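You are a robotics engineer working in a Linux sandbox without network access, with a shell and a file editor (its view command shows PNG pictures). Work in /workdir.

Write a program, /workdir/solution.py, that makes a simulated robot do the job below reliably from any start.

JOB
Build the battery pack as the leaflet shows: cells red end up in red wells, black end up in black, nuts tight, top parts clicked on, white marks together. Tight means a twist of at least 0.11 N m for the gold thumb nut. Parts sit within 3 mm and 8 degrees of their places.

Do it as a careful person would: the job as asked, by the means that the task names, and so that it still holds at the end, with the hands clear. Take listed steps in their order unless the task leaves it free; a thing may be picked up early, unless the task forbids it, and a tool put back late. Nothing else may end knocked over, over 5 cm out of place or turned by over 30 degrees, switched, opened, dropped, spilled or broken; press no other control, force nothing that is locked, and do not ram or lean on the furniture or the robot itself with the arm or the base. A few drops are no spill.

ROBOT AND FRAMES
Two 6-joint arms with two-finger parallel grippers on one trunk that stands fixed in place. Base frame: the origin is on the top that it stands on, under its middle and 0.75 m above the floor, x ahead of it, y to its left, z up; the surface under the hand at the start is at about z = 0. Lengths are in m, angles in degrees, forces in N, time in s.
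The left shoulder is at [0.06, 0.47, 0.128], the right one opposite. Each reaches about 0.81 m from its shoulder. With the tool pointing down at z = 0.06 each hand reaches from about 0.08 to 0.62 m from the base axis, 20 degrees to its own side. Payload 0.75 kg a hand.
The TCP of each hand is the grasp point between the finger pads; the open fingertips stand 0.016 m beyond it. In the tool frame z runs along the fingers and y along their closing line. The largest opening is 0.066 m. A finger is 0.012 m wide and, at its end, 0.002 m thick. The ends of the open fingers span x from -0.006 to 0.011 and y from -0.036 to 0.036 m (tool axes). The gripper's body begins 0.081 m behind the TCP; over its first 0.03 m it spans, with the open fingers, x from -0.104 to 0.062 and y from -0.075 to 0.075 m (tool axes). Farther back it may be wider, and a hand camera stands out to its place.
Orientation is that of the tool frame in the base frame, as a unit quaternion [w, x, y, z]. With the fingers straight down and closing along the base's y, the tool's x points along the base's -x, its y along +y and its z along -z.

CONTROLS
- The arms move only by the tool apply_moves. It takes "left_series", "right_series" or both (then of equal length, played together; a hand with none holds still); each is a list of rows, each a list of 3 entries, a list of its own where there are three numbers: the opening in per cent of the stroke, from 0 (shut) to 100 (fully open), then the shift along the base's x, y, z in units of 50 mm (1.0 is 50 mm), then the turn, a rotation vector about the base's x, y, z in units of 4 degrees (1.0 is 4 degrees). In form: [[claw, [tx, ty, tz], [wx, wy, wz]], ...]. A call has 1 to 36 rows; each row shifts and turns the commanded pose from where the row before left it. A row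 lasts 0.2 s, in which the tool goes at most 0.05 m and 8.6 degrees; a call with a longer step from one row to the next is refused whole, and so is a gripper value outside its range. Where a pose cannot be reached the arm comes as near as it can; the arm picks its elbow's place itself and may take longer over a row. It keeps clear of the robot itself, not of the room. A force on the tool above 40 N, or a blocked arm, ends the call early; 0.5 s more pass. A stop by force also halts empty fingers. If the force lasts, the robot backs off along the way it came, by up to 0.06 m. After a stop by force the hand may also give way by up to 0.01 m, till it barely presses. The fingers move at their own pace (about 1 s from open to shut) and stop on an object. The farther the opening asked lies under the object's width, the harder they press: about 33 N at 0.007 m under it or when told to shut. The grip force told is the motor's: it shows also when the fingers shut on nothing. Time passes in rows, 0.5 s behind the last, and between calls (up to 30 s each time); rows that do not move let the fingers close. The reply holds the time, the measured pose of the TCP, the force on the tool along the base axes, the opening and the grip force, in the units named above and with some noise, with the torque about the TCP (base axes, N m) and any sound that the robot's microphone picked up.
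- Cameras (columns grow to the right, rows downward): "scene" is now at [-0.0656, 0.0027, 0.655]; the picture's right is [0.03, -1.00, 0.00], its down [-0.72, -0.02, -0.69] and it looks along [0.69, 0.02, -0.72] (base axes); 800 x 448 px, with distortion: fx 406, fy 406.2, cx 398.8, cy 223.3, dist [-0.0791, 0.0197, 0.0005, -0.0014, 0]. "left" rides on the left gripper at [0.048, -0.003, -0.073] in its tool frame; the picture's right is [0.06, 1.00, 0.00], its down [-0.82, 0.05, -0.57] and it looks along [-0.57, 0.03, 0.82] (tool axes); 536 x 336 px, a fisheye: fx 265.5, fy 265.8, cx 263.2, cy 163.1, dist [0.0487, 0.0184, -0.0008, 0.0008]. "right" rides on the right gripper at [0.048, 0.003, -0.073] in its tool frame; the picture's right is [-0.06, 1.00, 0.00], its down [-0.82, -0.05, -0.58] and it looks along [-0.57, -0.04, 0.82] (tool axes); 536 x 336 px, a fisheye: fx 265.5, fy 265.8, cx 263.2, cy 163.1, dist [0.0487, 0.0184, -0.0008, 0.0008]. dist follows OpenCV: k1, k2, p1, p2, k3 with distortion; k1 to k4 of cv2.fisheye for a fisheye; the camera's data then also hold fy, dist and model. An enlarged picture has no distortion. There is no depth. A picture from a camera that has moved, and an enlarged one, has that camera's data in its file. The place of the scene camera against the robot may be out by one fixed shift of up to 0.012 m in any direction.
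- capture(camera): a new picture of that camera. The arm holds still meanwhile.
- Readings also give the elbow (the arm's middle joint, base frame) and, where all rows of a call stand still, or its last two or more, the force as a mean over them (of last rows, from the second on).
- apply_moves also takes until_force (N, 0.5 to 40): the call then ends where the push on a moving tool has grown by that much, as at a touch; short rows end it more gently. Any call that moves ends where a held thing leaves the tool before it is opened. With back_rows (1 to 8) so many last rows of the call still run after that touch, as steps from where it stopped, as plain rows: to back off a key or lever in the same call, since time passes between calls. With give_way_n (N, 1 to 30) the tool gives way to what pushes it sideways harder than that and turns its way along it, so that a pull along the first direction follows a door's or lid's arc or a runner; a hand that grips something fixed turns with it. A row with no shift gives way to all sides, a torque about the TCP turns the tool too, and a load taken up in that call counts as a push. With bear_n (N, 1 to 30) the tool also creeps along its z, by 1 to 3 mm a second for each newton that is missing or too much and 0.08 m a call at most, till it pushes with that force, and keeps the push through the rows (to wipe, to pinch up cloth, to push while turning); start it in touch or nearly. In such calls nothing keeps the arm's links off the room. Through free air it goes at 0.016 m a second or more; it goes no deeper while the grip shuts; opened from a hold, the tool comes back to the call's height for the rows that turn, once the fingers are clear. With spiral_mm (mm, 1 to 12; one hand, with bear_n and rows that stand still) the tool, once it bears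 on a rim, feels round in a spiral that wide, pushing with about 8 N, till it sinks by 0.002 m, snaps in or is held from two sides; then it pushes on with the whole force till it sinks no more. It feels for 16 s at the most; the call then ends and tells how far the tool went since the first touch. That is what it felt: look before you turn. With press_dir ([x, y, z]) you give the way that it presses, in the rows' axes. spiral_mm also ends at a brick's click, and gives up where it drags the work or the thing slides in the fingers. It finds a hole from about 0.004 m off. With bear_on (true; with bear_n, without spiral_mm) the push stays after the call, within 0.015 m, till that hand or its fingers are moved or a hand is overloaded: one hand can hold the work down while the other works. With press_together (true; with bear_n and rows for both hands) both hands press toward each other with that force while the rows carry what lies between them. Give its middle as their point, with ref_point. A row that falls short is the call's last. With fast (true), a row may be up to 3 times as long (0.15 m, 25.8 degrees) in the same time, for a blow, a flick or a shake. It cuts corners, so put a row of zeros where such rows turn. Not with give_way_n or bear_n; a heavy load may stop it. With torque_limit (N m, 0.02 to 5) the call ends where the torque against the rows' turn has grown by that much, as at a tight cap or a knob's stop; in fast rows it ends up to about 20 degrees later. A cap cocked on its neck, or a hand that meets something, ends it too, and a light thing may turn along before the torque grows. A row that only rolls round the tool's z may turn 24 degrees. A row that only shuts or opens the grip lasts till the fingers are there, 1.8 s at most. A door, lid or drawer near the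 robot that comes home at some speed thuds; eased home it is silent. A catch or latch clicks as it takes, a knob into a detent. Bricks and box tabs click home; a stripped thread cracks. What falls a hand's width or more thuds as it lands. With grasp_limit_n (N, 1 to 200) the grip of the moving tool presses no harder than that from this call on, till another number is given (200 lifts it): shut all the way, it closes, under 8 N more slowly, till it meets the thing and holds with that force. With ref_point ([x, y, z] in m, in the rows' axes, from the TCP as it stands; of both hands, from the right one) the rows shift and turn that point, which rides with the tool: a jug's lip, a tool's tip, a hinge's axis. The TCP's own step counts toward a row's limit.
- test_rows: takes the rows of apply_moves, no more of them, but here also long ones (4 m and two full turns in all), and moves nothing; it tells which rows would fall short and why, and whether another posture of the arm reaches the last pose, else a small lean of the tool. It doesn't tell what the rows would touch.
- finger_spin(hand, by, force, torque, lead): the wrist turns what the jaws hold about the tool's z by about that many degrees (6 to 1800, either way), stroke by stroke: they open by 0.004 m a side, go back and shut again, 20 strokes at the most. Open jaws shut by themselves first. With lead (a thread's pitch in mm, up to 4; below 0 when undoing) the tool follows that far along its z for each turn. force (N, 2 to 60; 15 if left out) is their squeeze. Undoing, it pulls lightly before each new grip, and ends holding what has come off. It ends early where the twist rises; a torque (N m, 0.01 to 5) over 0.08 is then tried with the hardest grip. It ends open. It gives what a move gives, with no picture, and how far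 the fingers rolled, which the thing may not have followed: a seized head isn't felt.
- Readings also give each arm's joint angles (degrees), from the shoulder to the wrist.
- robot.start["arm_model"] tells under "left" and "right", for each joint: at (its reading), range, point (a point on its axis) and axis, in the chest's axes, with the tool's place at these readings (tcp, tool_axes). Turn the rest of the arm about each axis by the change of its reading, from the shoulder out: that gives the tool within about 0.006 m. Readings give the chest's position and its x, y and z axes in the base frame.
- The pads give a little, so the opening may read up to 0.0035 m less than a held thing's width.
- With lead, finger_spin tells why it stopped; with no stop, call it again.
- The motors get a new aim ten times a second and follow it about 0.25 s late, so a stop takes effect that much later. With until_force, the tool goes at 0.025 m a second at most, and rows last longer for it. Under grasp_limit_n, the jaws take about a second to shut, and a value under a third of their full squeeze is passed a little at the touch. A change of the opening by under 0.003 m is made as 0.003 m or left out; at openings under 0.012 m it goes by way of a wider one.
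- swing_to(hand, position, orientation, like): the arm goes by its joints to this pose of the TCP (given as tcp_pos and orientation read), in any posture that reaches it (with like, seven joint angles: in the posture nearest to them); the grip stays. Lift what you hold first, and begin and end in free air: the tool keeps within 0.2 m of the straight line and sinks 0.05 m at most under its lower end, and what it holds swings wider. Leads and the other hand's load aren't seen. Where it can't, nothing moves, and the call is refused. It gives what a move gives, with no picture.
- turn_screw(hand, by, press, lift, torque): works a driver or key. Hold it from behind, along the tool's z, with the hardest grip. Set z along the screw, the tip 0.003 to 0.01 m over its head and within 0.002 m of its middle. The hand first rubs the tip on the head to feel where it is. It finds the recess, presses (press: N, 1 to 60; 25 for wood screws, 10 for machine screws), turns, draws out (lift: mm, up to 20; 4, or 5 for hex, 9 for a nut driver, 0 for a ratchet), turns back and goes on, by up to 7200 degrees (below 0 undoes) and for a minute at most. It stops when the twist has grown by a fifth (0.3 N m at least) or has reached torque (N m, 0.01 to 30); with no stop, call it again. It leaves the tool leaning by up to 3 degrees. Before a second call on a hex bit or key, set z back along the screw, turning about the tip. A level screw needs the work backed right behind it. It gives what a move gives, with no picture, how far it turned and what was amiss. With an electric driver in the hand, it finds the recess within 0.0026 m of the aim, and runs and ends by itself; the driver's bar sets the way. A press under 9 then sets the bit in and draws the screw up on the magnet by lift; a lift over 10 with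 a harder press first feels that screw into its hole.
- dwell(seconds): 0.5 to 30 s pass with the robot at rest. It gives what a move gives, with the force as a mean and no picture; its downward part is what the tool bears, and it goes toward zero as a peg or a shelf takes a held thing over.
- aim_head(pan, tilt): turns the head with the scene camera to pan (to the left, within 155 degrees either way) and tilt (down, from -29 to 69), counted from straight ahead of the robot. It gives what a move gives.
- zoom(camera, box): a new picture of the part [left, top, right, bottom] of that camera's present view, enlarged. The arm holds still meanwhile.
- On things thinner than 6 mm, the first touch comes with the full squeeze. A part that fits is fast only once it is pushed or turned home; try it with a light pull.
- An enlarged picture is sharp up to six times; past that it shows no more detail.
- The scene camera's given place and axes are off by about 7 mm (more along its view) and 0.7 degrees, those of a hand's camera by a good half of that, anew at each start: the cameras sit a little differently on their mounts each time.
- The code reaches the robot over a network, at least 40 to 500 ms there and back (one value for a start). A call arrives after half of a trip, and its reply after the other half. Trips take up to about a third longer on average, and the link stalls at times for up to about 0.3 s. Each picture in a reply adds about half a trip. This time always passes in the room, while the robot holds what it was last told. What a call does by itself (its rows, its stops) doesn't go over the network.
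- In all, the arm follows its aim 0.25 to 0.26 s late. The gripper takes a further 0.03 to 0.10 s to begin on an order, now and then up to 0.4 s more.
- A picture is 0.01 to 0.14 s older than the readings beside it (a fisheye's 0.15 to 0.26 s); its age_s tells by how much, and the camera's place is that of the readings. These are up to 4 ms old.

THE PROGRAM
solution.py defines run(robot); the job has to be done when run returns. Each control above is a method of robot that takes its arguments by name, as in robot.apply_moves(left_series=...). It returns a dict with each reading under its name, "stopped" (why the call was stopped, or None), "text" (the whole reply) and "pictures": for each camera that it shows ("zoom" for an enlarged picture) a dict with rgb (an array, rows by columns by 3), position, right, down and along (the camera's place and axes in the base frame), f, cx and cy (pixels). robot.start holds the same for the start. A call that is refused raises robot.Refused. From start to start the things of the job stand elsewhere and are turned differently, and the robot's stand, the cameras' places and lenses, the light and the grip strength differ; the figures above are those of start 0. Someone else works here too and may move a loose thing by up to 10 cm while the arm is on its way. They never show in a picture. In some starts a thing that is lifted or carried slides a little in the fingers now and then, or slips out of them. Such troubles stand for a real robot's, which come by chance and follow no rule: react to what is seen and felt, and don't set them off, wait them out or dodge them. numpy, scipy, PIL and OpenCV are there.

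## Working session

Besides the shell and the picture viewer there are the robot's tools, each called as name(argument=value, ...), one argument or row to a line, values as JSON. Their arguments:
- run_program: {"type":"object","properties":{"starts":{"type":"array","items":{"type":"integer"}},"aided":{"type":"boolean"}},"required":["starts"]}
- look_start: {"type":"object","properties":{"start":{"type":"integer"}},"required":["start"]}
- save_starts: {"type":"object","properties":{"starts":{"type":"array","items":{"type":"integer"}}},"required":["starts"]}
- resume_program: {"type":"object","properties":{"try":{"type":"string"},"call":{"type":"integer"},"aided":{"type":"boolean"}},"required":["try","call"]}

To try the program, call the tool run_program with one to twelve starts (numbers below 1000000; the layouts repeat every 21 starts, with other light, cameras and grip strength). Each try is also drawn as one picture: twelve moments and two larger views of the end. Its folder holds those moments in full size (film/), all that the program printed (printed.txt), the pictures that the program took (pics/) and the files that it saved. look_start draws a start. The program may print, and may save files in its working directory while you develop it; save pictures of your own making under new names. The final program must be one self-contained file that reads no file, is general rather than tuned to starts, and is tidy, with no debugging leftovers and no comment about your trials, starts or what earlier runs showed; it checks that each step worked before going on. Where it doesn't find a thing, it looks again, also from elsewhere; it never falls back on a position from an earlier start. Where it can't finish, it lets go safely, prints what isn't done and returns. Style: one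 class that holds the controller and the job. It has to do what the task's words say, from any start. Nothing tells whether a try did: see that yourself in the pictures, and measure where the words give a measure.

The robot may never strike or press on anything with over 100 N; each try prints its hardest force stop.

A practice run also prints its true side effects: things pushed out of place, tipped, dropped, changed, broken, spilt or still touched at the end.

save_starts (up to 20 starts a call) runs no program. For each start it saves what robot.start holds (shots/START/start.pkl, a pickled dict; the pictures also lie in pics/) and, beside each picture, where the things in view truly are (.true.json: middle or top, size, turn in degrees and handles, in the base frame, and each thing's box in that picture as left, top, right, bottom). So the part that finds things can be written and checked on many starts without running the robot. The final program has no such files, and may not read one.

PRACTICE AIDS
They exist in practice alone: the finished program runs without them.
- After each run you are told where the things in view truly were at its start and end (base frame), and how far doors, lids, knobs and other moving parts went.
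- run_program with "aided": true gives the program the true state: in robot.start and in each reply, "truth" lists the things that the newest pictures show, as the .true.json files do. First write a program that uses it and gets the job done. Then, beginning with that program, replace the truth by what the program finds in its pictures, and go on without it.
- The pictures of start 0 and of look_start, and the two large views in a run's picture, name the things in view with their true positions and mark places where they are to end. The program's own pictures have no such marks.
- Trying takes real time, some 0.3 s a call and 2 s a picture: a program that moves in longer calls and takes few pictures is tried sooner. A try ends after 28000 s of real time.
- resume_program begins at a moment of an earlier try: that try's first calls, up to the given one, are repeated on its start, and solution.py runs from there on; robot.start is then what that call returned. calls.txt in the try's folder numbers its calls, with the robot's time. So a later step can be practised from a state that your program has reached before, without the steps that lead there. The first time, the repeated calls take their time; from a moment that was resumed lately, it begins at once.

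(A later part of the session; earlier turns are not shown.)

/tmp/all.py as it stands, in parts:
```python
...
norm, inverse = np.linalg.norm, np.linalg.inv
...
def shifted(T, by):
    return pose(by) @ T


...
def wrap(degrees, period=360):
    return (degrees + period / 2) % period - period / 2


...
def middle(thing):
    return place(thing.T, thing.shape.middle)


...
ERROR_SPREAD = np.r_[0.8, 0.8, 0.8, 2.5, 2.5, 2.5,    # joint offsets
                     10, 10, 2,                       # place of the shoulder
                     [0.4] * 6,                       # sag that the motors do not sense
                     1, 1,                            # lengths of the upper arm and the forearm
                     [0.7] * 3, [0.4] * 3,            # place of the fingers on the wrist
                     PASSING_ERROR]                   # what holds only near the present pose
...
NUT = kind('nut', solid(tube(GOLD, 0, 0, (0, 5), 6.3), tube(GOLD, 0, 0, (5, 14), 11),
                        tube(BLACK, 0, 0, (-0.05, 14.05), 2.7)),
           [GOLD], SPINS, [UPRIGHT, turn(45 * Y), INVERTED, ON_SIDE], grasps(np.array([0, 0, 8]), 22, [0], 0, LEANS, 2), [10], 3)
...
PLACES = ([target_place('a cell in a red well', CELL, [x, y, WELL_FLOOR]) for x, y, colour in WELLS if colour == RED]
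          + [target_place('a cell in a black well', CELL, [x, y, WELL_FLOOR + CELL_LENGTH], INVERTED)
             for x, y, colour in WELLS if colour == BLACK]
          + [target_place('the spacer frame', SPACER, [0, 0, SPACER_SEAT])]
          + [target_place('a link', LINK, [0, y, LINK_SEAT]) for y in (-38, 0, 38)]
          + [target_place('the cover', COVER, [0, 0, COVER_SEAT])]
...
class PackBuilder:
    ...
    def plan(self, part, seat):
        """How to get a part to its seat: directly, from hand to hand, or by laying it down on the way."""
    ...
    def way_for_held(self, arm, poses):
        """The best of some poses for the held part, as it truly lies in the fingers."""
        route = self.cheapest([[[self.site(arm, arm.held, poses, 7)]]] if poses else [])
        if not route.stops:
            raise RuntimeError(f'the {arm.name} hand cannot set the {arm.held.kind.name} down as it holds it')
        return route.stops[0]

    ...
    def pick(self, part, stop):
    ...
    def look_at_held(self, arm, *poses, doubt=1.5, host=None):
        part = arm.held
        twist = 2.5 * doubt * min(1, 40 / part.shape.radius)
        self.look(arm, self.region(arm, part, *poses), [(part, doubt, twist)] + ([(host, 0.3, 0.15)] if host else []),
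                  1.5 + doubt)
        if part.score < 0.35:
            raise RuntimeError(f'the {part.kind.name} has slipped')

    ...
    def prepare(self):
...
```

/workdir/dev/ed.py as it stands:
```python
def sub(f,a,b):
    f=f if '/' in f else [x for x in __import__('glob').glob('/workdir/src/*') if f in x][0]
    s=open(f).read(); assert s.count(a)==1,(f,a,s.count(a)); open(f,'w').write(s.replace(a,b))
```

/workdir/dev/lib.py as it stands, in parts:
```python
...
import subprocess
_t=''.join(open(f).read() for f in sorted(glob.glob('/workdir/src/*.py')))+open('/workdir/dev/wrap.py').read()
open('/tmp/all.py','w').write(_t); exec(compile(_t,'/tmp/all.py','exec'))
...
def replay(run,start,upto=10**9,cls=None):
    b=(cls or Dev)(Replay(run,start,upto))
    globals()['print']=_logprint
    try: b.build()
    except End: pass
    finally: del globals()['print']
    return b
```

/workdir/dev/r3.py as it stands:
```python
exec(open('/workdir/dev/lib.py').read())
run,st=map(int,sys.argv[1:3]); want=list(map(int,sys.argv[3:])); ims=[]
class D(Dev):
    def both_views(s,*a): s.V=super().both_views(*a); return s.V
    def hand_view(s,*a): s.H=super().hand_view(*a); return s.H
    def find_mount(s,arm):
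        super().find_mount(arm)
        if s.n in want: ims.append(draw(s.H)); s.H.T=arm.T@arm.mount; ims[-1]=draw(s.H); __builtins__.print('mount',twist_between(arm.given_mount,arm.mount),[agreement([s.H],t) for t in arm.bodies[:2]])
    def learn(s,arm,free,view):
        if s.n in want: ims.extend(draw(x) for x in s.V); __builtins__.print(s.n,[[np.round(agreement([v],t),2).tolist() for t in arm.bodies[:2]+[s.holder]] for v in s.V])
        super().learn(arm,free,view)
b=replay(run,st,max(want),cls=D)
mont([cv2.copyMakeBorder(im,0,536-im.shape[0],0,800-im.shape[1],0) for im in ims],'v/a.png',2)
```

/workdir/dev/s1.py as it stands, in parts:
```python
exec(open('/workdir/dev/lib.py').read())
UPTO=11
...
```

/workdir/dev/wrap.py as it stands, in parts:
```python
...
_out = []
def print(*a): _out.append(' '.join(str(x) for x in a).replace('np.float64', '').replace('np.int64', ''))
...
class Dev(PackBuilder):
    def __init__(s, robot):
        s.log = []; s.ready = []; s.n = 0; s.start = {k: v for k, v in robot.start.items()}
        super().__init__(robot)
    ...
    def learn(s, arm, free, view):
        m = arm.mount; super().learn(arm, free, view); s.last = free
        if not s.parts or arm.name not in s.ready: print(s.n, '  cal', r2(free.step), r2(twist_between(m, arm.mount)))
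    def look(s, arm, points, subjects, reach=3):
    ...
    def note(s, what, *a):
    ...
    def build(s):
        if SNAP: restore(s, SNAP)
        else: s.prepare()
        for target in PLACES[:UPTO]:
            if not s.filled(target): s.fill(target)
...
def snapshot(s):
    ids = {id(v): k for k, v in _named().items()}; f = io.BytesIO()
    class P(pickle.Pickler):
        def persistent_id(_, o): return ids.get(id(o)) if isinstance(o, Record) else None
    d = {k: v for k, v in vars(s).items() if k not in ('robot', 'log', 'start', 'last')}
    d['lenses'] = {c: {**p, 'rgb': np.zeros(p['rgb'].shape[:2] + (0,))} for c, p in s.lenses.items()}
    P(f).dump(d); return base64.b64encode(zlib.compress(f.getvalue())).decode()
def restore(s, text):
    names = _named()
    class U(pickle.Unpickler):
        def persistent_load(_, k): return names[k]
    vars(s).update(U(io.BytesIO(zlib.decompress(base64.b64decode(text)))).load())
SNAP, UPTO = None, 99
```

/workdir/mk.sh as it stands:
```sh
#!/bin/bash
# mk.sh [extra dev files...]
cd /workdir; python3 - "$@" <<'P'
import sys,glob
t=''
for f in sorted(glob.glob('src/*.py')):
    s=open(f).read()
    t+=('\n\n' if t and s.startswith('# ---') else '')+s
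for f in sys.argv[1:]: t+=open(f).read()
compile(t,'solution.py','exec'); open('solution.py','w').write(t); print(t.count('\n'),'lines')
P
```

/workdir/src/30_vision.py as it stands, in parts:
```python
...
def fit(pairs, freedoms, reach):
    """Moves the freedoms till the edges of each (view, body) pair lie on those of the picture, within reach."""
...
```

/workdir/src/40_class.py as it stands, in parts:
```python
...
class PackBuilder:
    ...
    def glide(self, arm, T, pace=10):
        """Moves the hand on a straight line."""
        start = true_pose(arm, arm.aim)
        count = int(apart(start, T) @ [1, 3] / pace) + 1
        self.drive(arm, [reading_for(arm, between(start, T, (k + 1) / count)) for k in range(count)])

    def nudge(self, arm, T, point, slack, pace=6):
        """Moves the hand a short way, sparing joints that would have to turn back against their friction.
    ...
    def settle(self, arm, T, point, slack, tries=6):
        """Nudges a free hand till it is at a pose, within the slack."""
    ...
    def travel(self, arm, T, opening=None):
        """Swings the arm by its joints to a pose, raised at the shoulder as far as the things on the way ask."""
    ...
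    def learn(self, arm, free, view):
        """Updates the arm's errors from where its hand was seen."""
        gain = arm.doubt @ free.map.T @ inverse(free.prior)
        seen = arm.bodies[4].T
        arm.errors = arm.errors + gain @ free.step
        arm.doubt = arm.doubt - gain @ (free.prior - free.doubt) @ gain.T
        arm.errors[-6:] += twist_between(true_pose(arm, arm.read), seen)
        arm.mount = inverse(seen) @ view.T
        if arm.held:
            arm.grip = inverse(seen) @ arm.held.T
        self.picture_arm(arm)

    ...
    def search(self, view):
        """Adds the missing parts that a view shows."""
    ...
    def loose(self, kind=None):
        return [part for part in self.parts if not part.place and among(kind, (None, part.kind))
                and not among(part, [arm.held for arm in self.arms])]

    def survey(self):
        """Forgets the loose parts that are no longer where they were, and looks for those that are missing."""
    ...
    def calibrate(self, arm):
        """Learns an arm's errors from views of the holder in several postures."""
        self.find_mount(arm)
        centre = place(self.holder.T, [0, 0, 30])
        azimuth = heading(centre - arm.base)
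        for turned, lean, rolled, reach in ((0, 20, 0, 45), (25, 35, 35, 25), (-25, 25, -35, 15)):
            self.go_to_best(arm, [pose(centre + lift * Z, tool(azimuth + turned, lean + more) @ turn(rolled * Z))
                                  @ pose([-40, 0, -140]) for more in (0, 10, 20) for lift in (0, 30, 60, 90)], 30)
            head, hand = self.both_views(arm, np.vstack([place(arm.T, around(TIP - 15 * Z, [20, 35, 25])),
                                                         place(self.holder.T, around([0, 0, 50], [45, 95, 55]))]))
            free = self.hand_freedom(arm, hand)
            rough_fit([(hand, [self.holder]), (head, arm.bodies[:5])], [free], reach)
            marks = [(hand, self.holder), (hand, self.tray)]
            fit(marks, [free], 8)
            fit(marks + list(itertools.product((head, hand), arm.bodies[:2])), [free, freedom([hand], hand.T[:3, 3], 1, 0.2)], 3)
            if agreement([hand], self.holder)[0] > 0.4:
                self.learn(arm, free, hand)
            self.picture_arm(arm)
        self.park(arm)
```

run_program(
  starts=[0,1,2,3,4,5],
)

```text
start 0: the program ran to its end; ended at 69 s after 59 calls; force stops 0; side effects: none; picture: runs/015_start0/film.png
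truly, at the start (base frame, m): pack cell middle [0.525, -0.14, 0.038], turned 90.0 degrees; pack cell middle [0.525, -0.195, 0.038], turned 90.0 degrees; pack cell middle [0.476, -0.297, 0.038], turned 104.0 degrees; pack cell middle [0.386, -0.091, 0.038], turned 46.0 degrees; pack cell middle [0.428, -0.188, 0.038], turned 61.0 degrees; pack cell middle [0.422, -0.304, 0.038], turned 133.0 degrees; cell spacer frame middle [0.365, -0.22, 0.022], turned 90.0 degrees; cell link middle [0.466, 0.213, 0.016], turned -84.0 degrees; cell link middle [0.58, 0.068, 0.015], turned -112.0 degrees; cell link middle [0.471, 0.395, 0.016], turned 162.0 degrees; pack cover middle [0.36, 0.28, 0.025], turned 90.0 degrees; gold thumb nut middle [0.495, -0.339, 0.012], turned -142.0 degrees; gold thumb nut middle [0.363, 0.41, 0.012], turned 16.0 degrees; balance module middle [0.363, 0.063, 0.011], turned 92.0 degrees; green plug-in fuse middle [0.522, 0.32, 0.01], turned 157.0 degrees; yellow dust cap middle [0.519, 0.414, 0.013], turned 89.0 degrees
truly, at the end (base frame, m): pack cell middle [0.525, -0.14, 0.038], turned 90.0 degrees; pack cell middle [0.525, -0.195, 0.038], turned 90.0 degrees; pack cell middle [0.476, -0.297, 0.038], turned 104.0 degrees; pack cell middle [0.386, -0.091, 0.038], turned 46.0 degrees; pack cell middle [0.428, -0.188, 0.038], turned 61.0 degrees; pack cell middle [0.422, -0.304, 0.038], turned 133.0 degrees; cell spacer frame middle [0.365, -0.22, 0.022], turned 90.0 degrees; cell link middle [0.466, 0.213, 0.016], turned -84.0 degrees; cell link middle [0.58, 0.068, 0.015], turned -112.0 degrees; cell link middle [0.471, 0.395, 0.016], turned 162.0 degrees; pack cover middle [0.36, 0.28, 0.025], turned 90.0 degrees; gold thumb nut middle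 [0.495, -0.339, 0.012], turned -142.0 degrees; gold thumb nut middle [0.363, 0.41, 0.012], turned 16.0 degrees; balance module middle [0.363, 0.063, 0.011], turned 92.0 degrees; green plug-in fuse middle [0.522, 0.32, 0.01], turned 157.0 degrees; yellow dust cap middle [0.519, 0.414, 0.013], turned 89.0 degrees

start 1: the program ran to its end; ended at 92 s after 59 calls; force stops 0; side effects: none; picture: runs/015_start1/film.png
truly, at the start (base frame, m): pack cell middle [0.625, -0.14, 0.038], turned 90.0 degrees; pack cell middle [0.625, -0.195, 0.038], turned 90.0 degrees; pack cell middle [0.622, -0.354, 0.038], turned 45.0 degrees; pack cell middle [0.48, -0.1, 0.038], turned -65.0 degrees; pack cell middle [0.565, -0.195, 0.038], turned 90.0 degrees; pack cell middle [0.552, -0.33, 0.038], turned -171.0 degrees; cell spacer frame middle [0.465, -0.22, 0.022], turned 90.0 degrees; cell link middle [0.648, 0.163, 0.016], turned 125.0 degrees; cell link middle [0.593, 0.252, 0.016], turned 163.0 degrees; cell link middle [0.597, 0.339, 0.016], turned -26.0 degrees; pack cover middle [0.547, 0.455, 0.017], turned -7.0 degrees; gold thumb nut middle [0.629, -0.306, 0.012], turned 114.0 degrees; gold thumb nut middle [0.587, 0.401, 0.012], turned -133.0 degrees; balance module middle [0.457, -0.029, 0.011], turned 80.0 degrees; green plug-in fuse middle [0.54, 0.28, 0.021], turned 90.0 degrees; yellow dust cap middle [0.539, 0.37, 0.013], turned -99.0 degrees
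truly, at the end (base frame, m): pack cell middle [0.625, -0.14, 0.038], turned 90.0 degrees; pack cell middle [0.625, -0.195, 0.038], turned 90.0 degrees; pack cell middle [0.622, -0.354, 0.038], turned 45.0 degrees; pack cell middle [0.48, -0.1, 0.038], turned -65.0 degrees; pack cell middle [0.565, -0.195, 0.038], turned 90.0 degrees; pack cell middle [0.552, -0.33, 0.038], turned -171.0 degrees; cell spacer frame middle [0.465, -0.22, 0.022], turned 90.0 degrees; cell link middle [0.648, 0.163, 0.016], turned 125.0 degrees; cell link middle [0.593, 0.252, 0.016], turned 163.0 degrees; cell link middle [0.597, 0.339, 0.016], turned -26.0 degrees; pack cover middle [0.547, 0.455, 0.017], turned -7.0 degrees; gold thumb nut middle [0.629, -0.306, 0.012], turned 114.0 degrees; gold thumb nut middle [0.587, 0.401, 0.012], turned -133.0 degrees; balance module middle [0.457, -0.029, 0.011], turned 80.0 degrees; green plug-in fuse middle [0.54, 0.28, 0.021], turned 90.0 degrees; yellow dust cap middle [0.539, 0.37, 0.013], turned -99.0 degrees

start 2: the program ran to its end; ended at 73 s after 59 calls; force stops 0; side effects: none; picture: runs/015_start2/film.png
truly, at the start (base frame, m): pack cell middle [0.551, -0.056, 0.038], turned -21.0 degrees; pack cell middle [0.525, -0.195, 0.038], turned 90.0 degrees; pack cell middle [0.528, -0.286, 0.038], turned -76.0 degrees; pack cell middle [0.383, -0.088, 0.038], turned -92.0 degrees; pack cell middle [0.465, -0.195, 0.038], turned 90.0 degrees; pack cell middle [0.401, -0.335, 0.038], turned 137.0 degrees; cell spacer frame middle [0.365, -0.22, 0.022], turned 90.0 degrees; cell link middle [0.455, 0.23, 0.016], turned 82.0 degrees; cell link middle [0.351, 0.106, 0.016], turned 66.0 degrees; cell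 link middle [0.383, 0.416, 0.016], turned -32.0 degrees; pack cover middle [0.36, 0.28, 0.025], turned 90.0 degrees; gold thumb nut middle [0.566, -0.404, 0.007], turned 150.0 degrees; gold thumb nut middle [0.47, 0.421, 0.012], turned -8.0 degrees; balance module middle [0.52, 0.241, 0.011], turned 10.0 degrees; green plug-in fuse middle [0.47, 0.36, 0.01], turned -49.0 degrees; yellow dust cap middle [0.541, 0.306, 0.013], turned 123.0 degrees
truly, at the end (base frame, m): pack cell middle [0.551, -0.056, 0.038], turned -21.0 degrees; pack cell middle [0.525, -0.195, 0.038], turned 90.0 degrees; pack cell middle [0.528, -0.286, 0.038], turned -76.0 degrees; pack cell middle [0.383, -0.088, 0.038], turned -92.0 degrees; pack cell middle [0.465, -0.195, 0.038], turned 90.0 degrees; pack cell middle [0.401, -0.335, 0.038], turned 137.0 degrees; cell spacer frame middle [0.365, -0.22, 0.022], turned 90.0 degrees; cell link middle [0.455, 0.23, 0.016], turned 82.0 degrees; cell link middle [0.351, 0.106, 0.016], turned 66.0 degrees; cell link middle [0.383, 0.416, 0.016], turned -32.0 degrees; pack cover middle [0.36, 0.28, 0.025], turned 90.0 degrees; gold thumb nut middle [0.566, -0.404, 0.007], turned 150.0 degrees; gold thumb nut middle [0.47, 0.421, 0.012], turned -8.0 degrees; balance module middle [0.52, 0.241, 0.011], turned 10.0 degrees; green plug-in fuse middle [0.47, 0.36, 0.01], turned -49.0 degrees; yellow dust cap middle [0.541, 0.306, 0.013], turned 123.0 degrees

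start 3: the program ran to its end; ended at 91 s after 59 calls; force stops 0; side effects: none; picture: runs/015_start3/film.png
truly, at the start (base frame, m): pack cell middle [0.536, -0.081, 0.038], turned -66.0 degrees; pack cell middle [0.525, -0.195, 0.038], turned 90.0 degrees; pack cell middle [0.519, -0.289, 0.038], turned -52.0 degrees; pack cell middle [0.465, -0.14, 0.038], turned 90.0 degrees; pack cell middle [0.422, -0.224, 0.038], turned 84.0 degrees; pack cell middle [0.465, -0.25, 0.038], turned 90.0 degrees; cell spacer frame middle [0.365, -0.22, 0.022], turned 90.0 degrees; cell link middle [0.351, -0.035, 0.016], turned -1.0 degrees; cell link middle [0.451, 0.216, 0.016], turned 139.0 degrees; cell link middle [0.527, 0.469, 0.011], turned -109.0 degrees; pack cover middle [0.36, 0.28, 0.025], turned 90.0 degrees; gold thumb nut middle [0.535, -0.343, 0.012], turned -45.0 degrees; gold thumb nut middle [0.446, 0.371, 0.012], turned 86.0 degrees; balance module middle [0.347, 0.059, 0.011], turned -39.0 degrees; green plug-in fuse middle [0.467, 0.324, 0.01], turned -27.0 degrees; yellow dust cap middle [0.426, 0.412, 0.013], turned -81.0 degrees
truly, at the end (base frame, m): pack cell middle [0.536, -0.081, 0.038], turned -66.0 degrees; pack cell middle [0.525, -0.195, 0.038], turned 90.0 degrees; pack cell middle [0.519, -0.289, 0.038], turned -52.0 degrees; pack cell middle [0.465, -0.14, 0.038], turned 90.0 degrees; pack cell middle [0.422, -0.224, 0.038], turned 84.0 degrees; pack cell middle [0.465, -0.25, 0.038], turned 90.0 degrees; cell spacer frame middle [0.365, -0.22, 0.022], turned 90.0 degrees; cell link middle [0.351, -0.035, 0.016], turned -1.0 degrees; cell link middle [0.451, 0.216, 0.016], turned 139.0 degrees; cell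 link middle [0.527, 0.469, 0.011], turned -109.0 degrees; pack cover middle [0.36, 0.28, 0.025], turned 90.0 degrees; gold thumb nut middle [0.535, -0.343, 0.012], turned -45.0 degrees; gold thumb nut middle [0.446, 0.371, 0.012], turned 86.0 degrees; balance module middle [0.347, 0.059, 0.011], turned -39.0 degrees; green plug-in fuse middle [0.467, 0.324, 0.01], turned -27.0 degrees; yellow dust cap middle [0.426, 0.412, 0.013], turned -81.0 degrees

start 4: the program ran to its end; ended at 72 s after 59 calls; force stops 0; side effects: none; picture: runs/015_start4/film.png
truly, at the start (base frame, m): pack cell middle [0.525, -0.14, 0.038], turned 90.0 degrees; pack cell middle [0.525, -0.195, 0.038], turned 90.0 degrees; pack cell middle [0.484, -0.331, 0.038], turned 127.0 degrees; pack cell middle [0.369, -0.072, 0.038], turned 124.0 degrees; pack cell middle [0.465, -0.195, 0.038], turned 90.0 degrees; pack cell middle [0.441, -0.341, 0.038], turned 132.0 degrees; cell spacer frame middle [0.365, -0.22, 0.022], turned 90.0 degrees; cell link middle [0.547, -0.022, 0.016], turned 92.0 degrees; cell link middle [0.459, 0.222, 0.016], turned 4.0 degrees; cell link middle [0.515, 0.416, 0.016], turned 157.0 degrees; pack cover middle [0.301, 0.305, 0.02], turned -178.0 degrees; gold thumb nut middle [0.567, -0.353, 0.012], turned 159.0 degrees; gold thumb nut middle [0.414, 0.408, 0.012], turned 5.0 degrees; balance module middle [0.489, 0.168, 0.011], turned 125.0 degrees; green plug-in fuse middle [0.358, 0.416, 0.01], turned -49.0 degrees; yellow dust cap middle [0.495, 0.355, 0.013], turned -31.0 degrees
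truly, at the end (base frame, m): pack cell middle [0.525, -0.14, 0.038], turned 90.0 degrees; pack cell middle [0.525, -0.195, 0.038], turned 90.0 degrees; pack cell middle [0.484, -0.331, 0.038], turned 127.0 degrees; pack cell middle [0.369, -0.072, 0.038], turned 124.0 degrees; pack cell middle [0.465, -0.195, 0.038], turned 90.0 degrees; pack cell middle [0.441, -0.341, 0.038], turned 132.0 degrees; cell spacer frame middle [0.365, -0.22, 0.022], turned 90.0 degrees; cell link middle [0.547, -0.022, 0.016], turned 92.0 degrees; cell link middle [0.459, 0.222, 0.016], turned 4.0 degrees; cell link middle [0.515, 0.416, 0.016], turned 157.0 degrees; pack cover middle [0.301, 0.305, 0.02], turned -178.0 degrees; gold thumb nut middle [0.567, -0.353, 0.012], turned 159.0 degrees; gold thumb nut middle [0.414, 0.408, 0.012], turned 5.0 degrees; balance module middle [0.489, 0.168, 0.011], turned 125.0 degrees; green plug-in fuse middle [0.358, 0.416, 0.01], turned -49.0 degrees; yellow dust cap middle [0.495, 0.355, 0.013], turned -31.0 degrees

start 5: the program ran to its end; ended at 68 s after 59 calls; force stops 0; side effects: none; picture: runs/015_start5/film.png
truly, at the start (base frame, m): pack cell middle [0.525, -0.14, 0.038], turned 90.0 degrees; pack cell middle [0.525, -0.195, 0.038], turned 90.0 degrees; pack cell middle [0.491, -0.36, 0.038], turned -116.0 degrees; pack cell middle [0.341, -0.013, 0.038], turned 16.0 degrees; pack cell middle [0.465, -0.195, 0.038], turned 90.0 degrees; pack cell middle [0.429, -0.313, 0.038], turned -148.0 degrees; cell spacer frame middle [0.365, -0.22, 0.022], turned 90.0 degrees; cell link middle [0.598, 0.35, 0.011], turned -178.0 degrees; cell link middle [0.431, 0.214, 0.016], turned 133.0 degrees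; cell link middle [0.412, 0.422, 0.016], turned -54.0 degrees; pack cover middle [0.36, 0.28, 0.025], turned 90.0 degrees; gold thumb nut middle [0.559, -0.342, 0.012], turned 16.0 degrees; gold thumb nut middle [0.53, 0.357, 0.012], turned 169.0 degrees; balance module middle [0.555, 0.103, 0.011], turned 159.0 degrees; green plug-in fuse middle [0.423, 0.341, 0.01], turned 15.0 degrees; yellow dust cap middle [0.494, 0.29, 0.013], turned 167.0 degrees
truly, at the end (base frame, m): pack cell middle [0.525, -0.14, 0.038], turned 90.0 degrees; pack cell middle [0.525, -0.195, 0.038], turned 90.0 degrees; pack cell middle [0.491, -0.36, 0.038], turned -116.0 degrees; pack cell middle [0.341, -0.013, 0.038], turned 16.0 degrees; pack cell middle [0.465, -0.195, 0.038], turned 90.0 degrees; pack cell middle [0.429, -0.313, 0.038], turned -148.0 degrees; cell spacer frame middle [0.365, -0.22, 0.022], turned 90.0 degrees; cell link middle [0.598, 0.35, 0.011], turned -178.0 degrees; cell link middle [0.431, 0.214, 0.016], turned 133.0 degrees; cell link middle [0.412, 0.422, 0.016], turned -54.0 degrees; pack cover middle [0.36, 0.28, 0.025], turned 90.0 degrees; gold thumb nut middle [0.559, -0.342, 0.012], turned 16.0 degrees; gold thumb nut middle [0.53, 0.357, 0.012], turned 169.0 degrees; balance module middle [0.555, 0.103, 0.011], turned 159.0 degrees; green plug-in fuse middle [0.423, 0.341, 0.01], turned 15.0 degrees; yellow dust cap middle [0.494, 0.29, 0.013], turned 167.0 degrees
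```

```bash
cd /workdir && for s in 0 1 2 3 4 5; do echo "-- $s"; grep -E "mount|cal|Error|calls" runs/015_start$s/dev.txt; done
```

```text
-- 0
34 mount [ 1.39  1.35 -1.22  0.15  0.17 -0.65] [[0.74, 48.0], [0.78, 48.0], [0.91, 51.0], [0.8, 52.0]]
37   cal [-16.53   0.94   2.12  -1.12  -0.78   3.54] [-0.08 -0.17  0.08 -0.07  0.   -0.09]
40   cal [ 0.6  -0.19  1.29 -0.07  0.07  0.1 ] [ 0.16 -0.09 -0.52 -0.02  0.02 -0.03]
43   cal [-1.22  0.37 -0.63  0.06 -0.26  0.09] [ 0.07  0.14  0.06  0.04 -0.06  0.06]
44 calib left [ -0.19  -0.22  -0.02   1.57  -0.94  -4.02 -20.86   0.66  -0.23] mount [ 1.53  1.22 -1.6   0.09  0.14 -0.71]
49 mount [-1.02 -3.11 -4.59 -0.03 -0.07 -0.12] [[0.65, 44.0], [0.71, 46.0], [0.73, 47.0], [0.5, 48.0]]
52   cal [-14.85  -1.26   0.98   3.15   4.48  -3.32] [-0.02  0.08  0.05  0.01 -0.01  0.05]
55   cal [-0.43 -0.66 -0.08  0.1  -0.14  0.  ] [ 0.12 -0.18 -0.21 -0.08 -0.05 -0.05]
58   cal [ 0.01  0.05 -0.65 -0.05 -0.03 -0.09] [-0.07  0.16  0.08  0.08  0.04  0.04]
59 calib right [-0.47 -0.06 -0.14  3.79  0.34  3.02 -9.51 -4.46 -0.21] mount [-0.98 -3.05 -4.68 -0.02 -0.08 -0.08]
calls 59 cpu 15
-- 1
34 mount [ 5.08 -1.8  -7.11 -0.06  0.14  0.08] [[0.71, 46.0], [0.78, 49.0], [0.76, 48.0], [0.79, 51.0]]
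37   cal [ 2.59  5.28 -1.26  1.23 -0.5  -1.01] [-0.01 -0.11 -0.23  0.01  0.06 -0.06]
40   cal [0.76 0.16 0.53 0.05 0.07 0.17] [ 0.22 -0.12 -0.39 -0.03 -0.06 -0.03]
43   cal [-0.28 -0.01 -0.5   0.05 -0.1   0.05] [-0.2   0.21  0.38  0.04  0.03  0.08]
44 calib left [ 0.26 -0.08  0.04  0.63  0.59  1.23  1.24  0.82 -0.24] mount [ 5.09 -1.81 -7.35 -0.04  0.16  0.08]
49 mount [-0.87  1.98 -1.2  -0.09  0.39 -0.05] [[0.77, 45.0], [0.52, 44.0], [0.8, 54.0], [0.76, 49.0]]
52   cal [-0.65  8.53  1.94 -2.19 -3.82  4.58] [-0.02  0.11 -0.11  0.    0.03  0.09]
55   cal [-0.41 -0.24 -0.95 -0.06  0.05  0.04] [-0.02 -0.11  0.18 -0.02 -0.01 -0.06]
58   cal [ 0.76 -0.02  0.26  0.08  0.04 -0.05] [ 0.15  0.1  -0.49  0.03  0.    0.05]
59 calib right [ 0.71  0.04 -0.12 -1.6  -0.94 -4.44  0.25  3.67 -0.29] mount [-0.75  2.08 -1.61 -0.08  0.42  0.03]
calls 59 cpu 16
-- 2
34 mount [-1.83 -0.26  1.49 -0.8   0.01  0.21] [[0.92, 46.0], [0.89, 45.0], [0.76, 48.0], [0.9, 50.0]]
37   cal [ 5.47 -3.83 -1.94 -0.63  3.29  2.24] [ 0.09 -0.1  -0.15 -0.06 -0.03 -0.06]
40   cal [ 1.64  1.14  1.01 -0.26 -0.09  0.33] [ 0.16 -0.09 -0.42 -0.03 -0.02 -0.01]
43   cal [-0.55 -0.53 -0.57  0.08 -0.05 -0.15] [-0.07  0.1   0.35  0.03 -0.03  0.02]
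44 calib left [-0.11 -0.23 -0.13 -1.29  2.26 -2.65 13.44 -6.06 -0.76] mount [-1.65 -0.35  1.27 -0.85 -0.06  0.16]
49 mount [-0.11  1.58  2.4   0.14  0.48  0.15] [[0.85, 46.0], [0.94, 47.0], [0.78, 52.0], [0.96, 50.0]]
52   cal [  0.67 -10.63  -0.92  -0.63  -1.22   3.19] [ 0.1   0.14 -0.28  0.05  0.03  0.05]
55   cal [ 0.53 -0.51  0.75  0.29 -0.23 -0.04] [ 0.08 -0.06 -0.16 -0.01 -0.03 -0.01]
58   cal [ 0.47  0.49 -0.34 -0.2  -0.04 -0.06] [ 0.06  0.3  -0.31  0.09  0.04  0.08]
59 calib right [-0.71  0.08  0.09  0.96 -0.44 -4.5  -3.23 -8.56 -0.06] mount [0.12 1.95 1.65 0.28 0.52 0.28]
calls 59 cpu 15
-- 3
34 mount [-1.04 -2.27 -3.16 -0.22  0.15 -0.38] [[0.84, 47.0], [0.82, 48.0], [0.92, 47.0], [0.79, 51.0]]
37   cal [ 7.38  2.1  -6.05  3.34 -0.62 -0.98] [-0.1  -0.11 -0.04 -0.05  0.06 -0.05]
40   cal [ 0.08  0.03  0.36 -0.    0.12  0.04] [ 0.1   0.   -0.28  0.02 -0.02  0.01]
43   cal [ 0.18 -0.69 -0.22  0.15 -0.01  0.04] [ 0.04  0.12  0.07  0.03 -0.05  0.05]
44 calib left [-0.07  0.17  0.11  2.27  1.68  0.68  6.62 -5.73  0.  ] mount [-1.   -2.27 -3.4  -0.22  0.15 -0.37]
49 mount [-2.28 -0.35 -0.73  0.02  0.1  -0.2 ] [[0.53, 47.0], [0.9, 46.0], [0.58, 51.0], [0.9, 49.0]]
52   cal [ 2.75  3.9   1.56  0.65 -0.91 -2.13] [ 0.02  0.17 -0.09  0.06  0.02  0.07]
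55   cal [-0.02  0.81 -1.19 -0.43  0.3   0.16] [ 0.09 -0.15 -0.33 -0.06 -0.01 -0.05]
58   cal [-0.02  0.05  0.14  0.11 -0.04 -0.03] [-0.07  0.2   0.31  0.07 -0.01  0.07]
59 calib right [ 0.78  0.04 -0.15 -2.23 -0.88  3.47  2.08  0.67 -0.44] mount [-2.25 -0.13 -0.84  0.09  0.11 -0.1 ]
calls 59 cpu 15
-- 4
34 mount [ 4.34  6.47 -3.51  0.04  0.26 -0.06] [[0.9, 47.0], [0.8, 43.0], [0.87, 50.0], [0.87, 50.0]]
37   cal [ 5.7   1.05 -2.52  1.33  0.12 -0.03] [ 0.08 -0.19 -0.39 -0.03  0.04 -0.1 ]
40   cal [ 1.3   0.46  0.47 -0.03  0.07  0.12] [ 0.14 -0.16 -0.42 -0.04  0.02 -0.08]
43   cal [-0.79 -0.33 -0.4   0.03  0.02 -0.1 ] [-0.07  0.1   0.39 -0.01 -0.06  0.06]
44 calib left [ 0.08 -0.14  0.1   0.96  1.35 -0.09  6.26 -5.02 -0.27] mount [ 4.48  6.22 -3.93 -0.04  0.26 -0.18]
49 mount [-4.26  1.07  9.86  0.06  0.17  0.08] [[0.8, 43.0], [0.63, 44.0], [0.73, 50.0], [0.83, 50.0]]
52   cal [ 3.03 -0.09  2.24  0.2  -1.46  2.28] [ 0.07  0.2  -0.35  0.04  0.03  0.09]
55   cal [-0.24  0.26 -0.88 -0.19  0.16  0.03] [ 0.06 -0.01  0.02  0.   -0.04 -0.01]
58   cal [0.24 0.37 0.67 0.07 0.09 0.09] [ 0.03  0.07 -0.26  0.01  0.04  0.03]
59 calib right [ 0.47 -0.1   0.09 -0.44 -0.98 -1.77  4.27 -3.82  0.  ] mount [-4.1   1.33  9.27  0.12  0.19  0.19]
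calls 59 cpu 15
-- 5
34 mount [-4.21  1.26  2.54  0.03  0.05 -0.41] [[0.85, 44.0], [0.87, 44.0], [0.75, 50.0], [0.86, 47.0]]
37   cal [-9.97 -3.09  5.23  0.3  -1.72  3.11] [ 0.14 -0.14 -0.48 -0.04  0.01 -0.05]
40   cal [-1.26  4.08  0.7  -1.25  0.62 -0.85] [ 0.29  0.45 -0.59  0.27 -0.05  0.11]
43   cal [ 2.13  6.3   1.97 -1.02 -0.92  0.64] [ 0.05 -0.19  0.42 -0.14 -0.19 -0.04]
44 calib left [ -0.52  -0.45   0.17   1.65  -2.14  -3.48 -13.84   5.78   0.62] mount [-3.73  1.38  1.89  0.12 -0.18 -0.39]
49 mount [-2.71 -2.7  -5.5  -0.19 -0.17  0.17] [[0.67, 46.0], [0.69, 46.0], [0.9, 48.0], [0.69, 49.0]]
52   cal [-5.68  9.08  3.41  2.14  1.51  1.12] [ 0.03  0.11 -0.08  0.01  0.    0.07]
55   cal [-0.75  0.16 -0.59  0.02  0.02  0.12] [ 0.04 -0.06 -0.06 -0.   -0.03 -0.02]
58   cal [ 0.16  0.23 -0.07 -0.1   0.1   0.06] [ 0.07  0.09 -0.21  0.04  0.02  0.  ]
59 calib right [ 0.15 -0.15 -0.09  2.7  -0.38 -1.06  1.06  2.6  -0.17] mount [-2.57 -2.56 -5.85 -0.15 -0.17  0.23]
calls 59 cpu 15
```

```bash
cd /workdir && python3 dev/r3.py 15 5 37 40 43
```

```text
37 [[[0.0, 0.0], [0.2, 13.0], [0.78, 634.0]], [[0.94, 46.0], [0.81, 45.0], [0.65, 618.0]]]
40 [[[0.0, 0.0], [0.0, 0.0], [0.78, 560.0]], [[0.88, 48.0], [0.88, 46.0], [0.84, 320.0]]]
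43 [[[0.04, 23.0], [0.0, 35.0], [0.78, 638.0]], [[0.94, 47.0], [0.85, 45.0], [0.81, 631.0]]]
(1608, 1600, 3)
```

View /workdir/v/a.png

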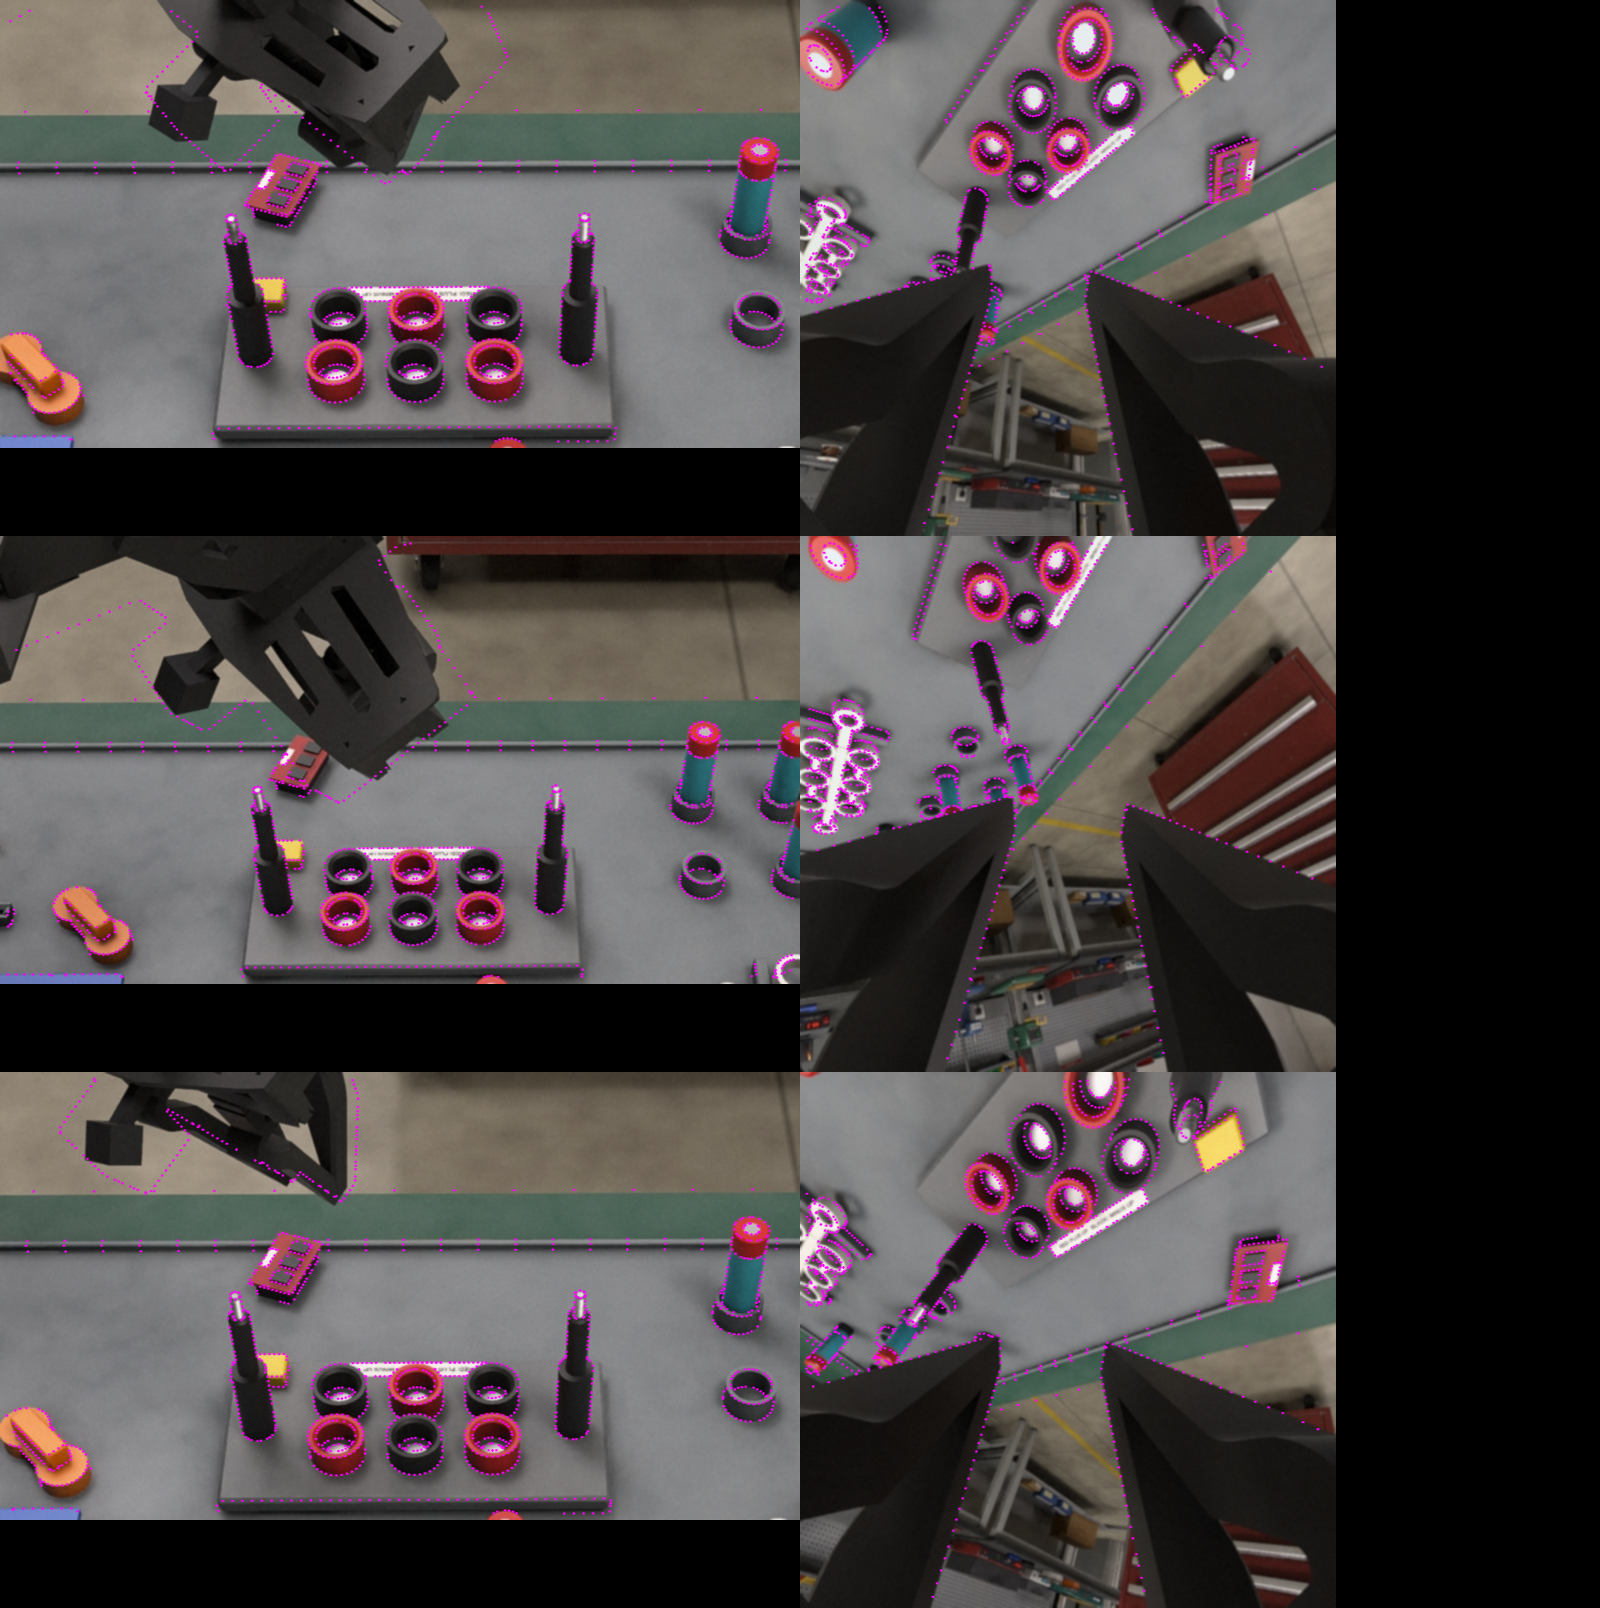

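```bash
cd /workdir && python3 - <<'E'
exec(open('dev/ed.py').read())
sub('40_class','''            fit(marks, [free], 8)
            fit(marks + list''','''            fit(marks + [(hand, part) for part in self.parts], [free], 10)
            fit(marks, [free], 8)
            fit(marks + list''')
sub('40_class','''        """Updates the arm's errors from where its hand was seen."""
        gain = arm.doubt @ free.map.T @ inverse(free.prior)
''','''        """Updates the arm's errors from where its hand was seen; a great surprise shakes what was learnt before."""
        if free.step @ inverse(free.prior) @ free.step > 40:
            more = np.diag(ERROR_SPREAD ** 2) / 4
            arm.doubt, free.prior = arm.doubt + more, free.prior + free.map @ more @ free.map.T
        gain = arm.doubt @ free.map.T @ inverse(free.prior)
''')
sub('dev/wrap.py',"""        m = arm.mount; super().learn(arm, free, view); s.last = free
""","""        m = arm.mount; q = free.step @ inverse(free.prior) @ free.step; super().learn(arm, free, view); s.last = free
        if q > 25: print(s.n, '  SURPRISE', round(q))
""")
E
cat > dev/r4.py <<'E'
exec(open('/workdir/dev/lib.py').read())
import re
run=int(sys.argv[1]); upto=int(sys.argv[2]); pat=sys.argv[3]
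for st in map(int,sys.argv[4:]):
    _out.clear(); b=replay(run,st,upto); print('--',st); print('\n'.join(l for l in _out if re.search(pat,l)))
E
python3 dev/r4.py 15 59 'cal |SURP' 5 0 2
```

```text
-- 5
37   cal [-9.97  5.81  4.3  -2.69 -1.73  2.59] [ 0.16 -0.1  -0.38 -0.02 -0.04 -0.05]
40   cal [ 0.55 -0.9   0.8   0.35 -0.01 -0.11] [-0.03  0.03 -0.14 -0.01  0.07  0.01]
43   cal [-0.83  0.65 -0.56 -0.05 -0.08  0.06] [ 0.05  0.11  0.1   0.06 -0.09  0.04]
52   cal [-5.68  9.08  3.41  2.13  1.51  1.13] [ 0.03  0.11 -0.08  0.01  0.    0.07]
55   cal [-0.74  0.15 -0.59  0.02  0.02  0.12] [ 0.04 -0.06 -0.06 -0.   -0.03 -0.02]
58   cal [ 0.16  0.24 -0.07 -0.09  0.1   0.06] [ 0.07  0.09 -0.21  0.04  0.02  0.  ]
-- 0
37   cal [-16.53   0.94   2.12  -1.12  -0.79   3.55] [-0.08 -0.17  0.09 -0.07  0.   -0.09]
40   cal [ 0.6  -0.18  1.27 -0.07  0.08  0.1 ] [ 0.15 -0.09 -0.52 -0.02  0.02 -0.03]
43   cal [-1.22  0.36 -0.62  0.06 -0.25  0.09] [ 0.07  0.14  0.06  0.04 -0.06  0.06]
52   cal [-14.85  -1.26   0.98   3.16   4.48  -3.31] [-0.02  0.08  0.05  0.01 -0.01  0.05]
55   cal [-0.44 -0.66 -0.09  0.1  -0.13  0.  ] [ 0.12 -0.18 -0.21 -0.08 -0.05 -0.05]
58   cal [ 0.03  0.05 -0.65 -0.06 -0.03 -0.1 ] [-0.07  0.17  0.08  0.08  0.04  0.04]
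-- 2
37   cal [ 5.46 -3.83 -1.93 -0.61  3.3   2.24] [ 0.09 -0.1  -0.14 -0.06 -0.03 -0.06]
40   cal [ 1.63  1.12  1.01 -0.27 -0.09  0.33] [ 0.16 -0.09 -0.42 -0.03 -0.02 -0.01]
43   cal [-0.55 -0.52 -0.57  0.07 -0.05 -0.14] [-0.07  0.1   0.35  0.03 -0.03  0.02]
52   cal [  0.67 -10.63  -0.93  -0.66  -1.23   3.19] [ 0.1   0.14 -0.28  0.05  0.03  0.05]
55   cal [ 0.54 -0.52  0.77  0.29 -0.23 -0.05] [ 0.08 -0.06 -0.16 -0.01 -0.03 -0.  ]
58   cal [ 0.45  0.51 -0.35 -0.19 -0.03 -0.06] [ 0.07  0.3  -0.32  0.09  0.04  0.08]
```

```bash
cd /workdir && cat > dev/snap.sh <<'E'
#!/bin/bash
# snap.sh run_dir k -> dev/snap.py
cd /workdir; python3 - "$@" <<'P'
import sys
n,t=open(f'runs/{sys.argv[1]}/snap_{sys.argv[2]}.txt').read().split()
open('dev/snap.py','w').write(f'SNAP = {t!r}\n'); print('call',n)
P
E
chmod +x dev/snap.sh; dev/snap.sh 014_start9 11
cat > dev/e10.py <<'E'
def build(s):
    restore(s, SNAP)
    target = PLACES[11]
    s.survey()
    seat = s.seat(target); print('seat', seat[:3, 3])
    part = min(s.loose(NUT), key=lambda p: norm(middle(p) - seat[:3, 3]))
    route = s.plan(part, seat); s.note('plan', route)
    s.pick(part, route.stops[0]); arm = route.stops[0].arm
    spin = NUT.spins[s.way_for_held(arm, [seat]).spin]
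    def aim(h):
        T = shifted(s.seat(target) @ spin, h * Z); return T @ inverse(arm.grip), T[:3, 3]
    def look(d):
        s.look_at_held(arm, s.seat(target), doubt=d); s.note('looked', arm, s.seat(target) @ spin)
    s.travel(arm, aim(36)[0]); look(2)
    s.glide(arm, aim(18)[0], 6); s.settle(arm, *aim(16), [0.8, 0.8, 2, .7, .7, 3], 3); look(0.6)
    s.settle(arm, *aim(13.5), [0.4, 0.4, 1, .7, .7, 3], 4); look(0.6)
    open('snap_a.txt', 'w').write(f'{s.n} ' + snapshot(s))
    for h in (10, 8, 6, 5):
        s.nudge(arm, *aim(h), [0.15, 0.15, 1, .7, .7, 3], 3); s.note('feel', arm, s.seat(target) @ spin)
    look(0.6)
    open('snap_b.txt', 'w').write(f'{s.n} ' + snapshot(s))
Dev.build = build
E
./mk.sh dev/wrap.py dev/snap.py dev/e10.py
```

```text
call 617
1729 lines
```

resume_program(
  try="014_start9",
  call=617,
)

```text
start 9: the program crashed; ended at 752 s after 0 calls; force stops 0; side effects: none; picture: runs/016_start9/film.png
truly, at the start (base frame, m): pack cell middle [0.575, -0.14, 0.038], turned 90.0 degrees; pack cell middle [0.575, -0.195, 0.038], turned 90.0 degrees; pack cell middle [0.564, -0.327, 0.038], turned 12.0 degrees; pack cell middle [0.387, 0.059, 0.038], turned -54.0 degrees; pack cell middle [0.515, -0.195, 0.038], turned 90.0 degrees; pack cell middle [0.521, -0.29, 0.038], turned -177.0 degrees; cell spacer frame middle [0.415, -0.22, 0.022], turned 90.0 degrees; cell link middle [0.433, 0.195, 0.016], turned -119.0 degrees; cell link middle [0.416, 0.261, 0.016], turned -71.0 degrees; cell link middle [0.512, 0.426, 0.016], turned 82.0 degrees; pack cover middle [0.432, 0.43, 0.019], turned -94.0 degrees; gold thumb nut middle [0.639, -0.41, 0.007], turned 20.0 degrees; balance module middle [0.561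, 0.199, 0.011], turned -84.0 degrees; green plug-in fuse middle [0.585, 0.43, 0.011], turned 32.0 degrees; yellow dust cap middle [0.592, 0.342, 0.013], turned 6.0 degrees; battery pack leaflet middle [0.224, 0.09, 0.133], turned 90.0 degrees
truly, at the end (base frame, m): pack cell middle [0.47, -0.009, 0.05], turned 60.0 degrees; pack cell middle [0.502, 0.03, 0.05], turned -42.0 degrees; pack cell middle [0.469, 0.067, 0.05], turned 105.0 degrees; pack cell middle [0.469, 0.029, 0.05], turned -167.0 degrees; cell spacer frame middle [0.486, 0.03, 0.066], turned 91.0 degrees; cell link middle [0.486, -0.008, 0.087], turned -90.0 degrees; cell link middle [0.486, 0.03, 0.087], turned -88.0 degrees; cell link middle [0.485, 0.068, 0.087], turned 91.0 degrees; pack cover middle [0.487, 0.028, 0.106], turned 91.0 degrees; gold thumb nut middle [0.639, -0.41, 0.007], turned 20.0 degrees; gold thumb nut middle [0.58, 0.469, 0.007], turned -166.0 degrees; balance module middle [0.561, 0.199, 0.011], turned -84.0 degrees; green plug-in fuse middle [0.585, 0.43, 0.011], turned 32.0 degrees; yellow dust cap middle [0.592, 0.342, 0.013], turned 6.0 degrees; cell holder middle [0.486, 0.029, 0.058], turned 91.0 degrees; battery kit tray middle [0.49, 0.03, 0.01], turned 90.0 degrees
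Traceback (most recent call last):
  File "solution.py", line 1679, in run
    b = Dev(robot)
  File "solution.py", line 1633, in __init__
    super().__init__(robot)
    ~~~~~~~~~~~~~~~~^^^^^^^
  File "solution.py", line 944, in __init__
    self.arms = [self.new_arm('left', 1), self.new_arm('right', -1)]
                 ~~~~~~~~~~~~^^^^^^^^^^^
  File "solution.py", line 952, in new_arm
    arm.given_mount = arm.mount = inverse(tool_pose(arm.shoulder, arm.read)) @ camera_pose(self.lenses[name])
                                                                                           ~~~~~~~~~~~^^^^^^
KeyError: 'left'
```

```bash
cd /workdir && python3 - <<'E'
exec(open('dev/ed.py').read())
sub('dev/wrap.py',"""        super().__init__(robot)
""","""        if SNAP: s.robot = robot; restore(s, SNAP)
        else: super().__init__(robot)
""")
sub('dev/wrap.py',"""        if SNAP: restore(s, SNAP)
        else: s.prepare()
""","""        if not SNAP: s.prepare()
""")
sub('dev/e10.py',"    restore(s, SNAP)\n","")
E
./mk.sh dev/wrap.py dev/snap.py dev/e10.py
```

```text
1728 lines
```

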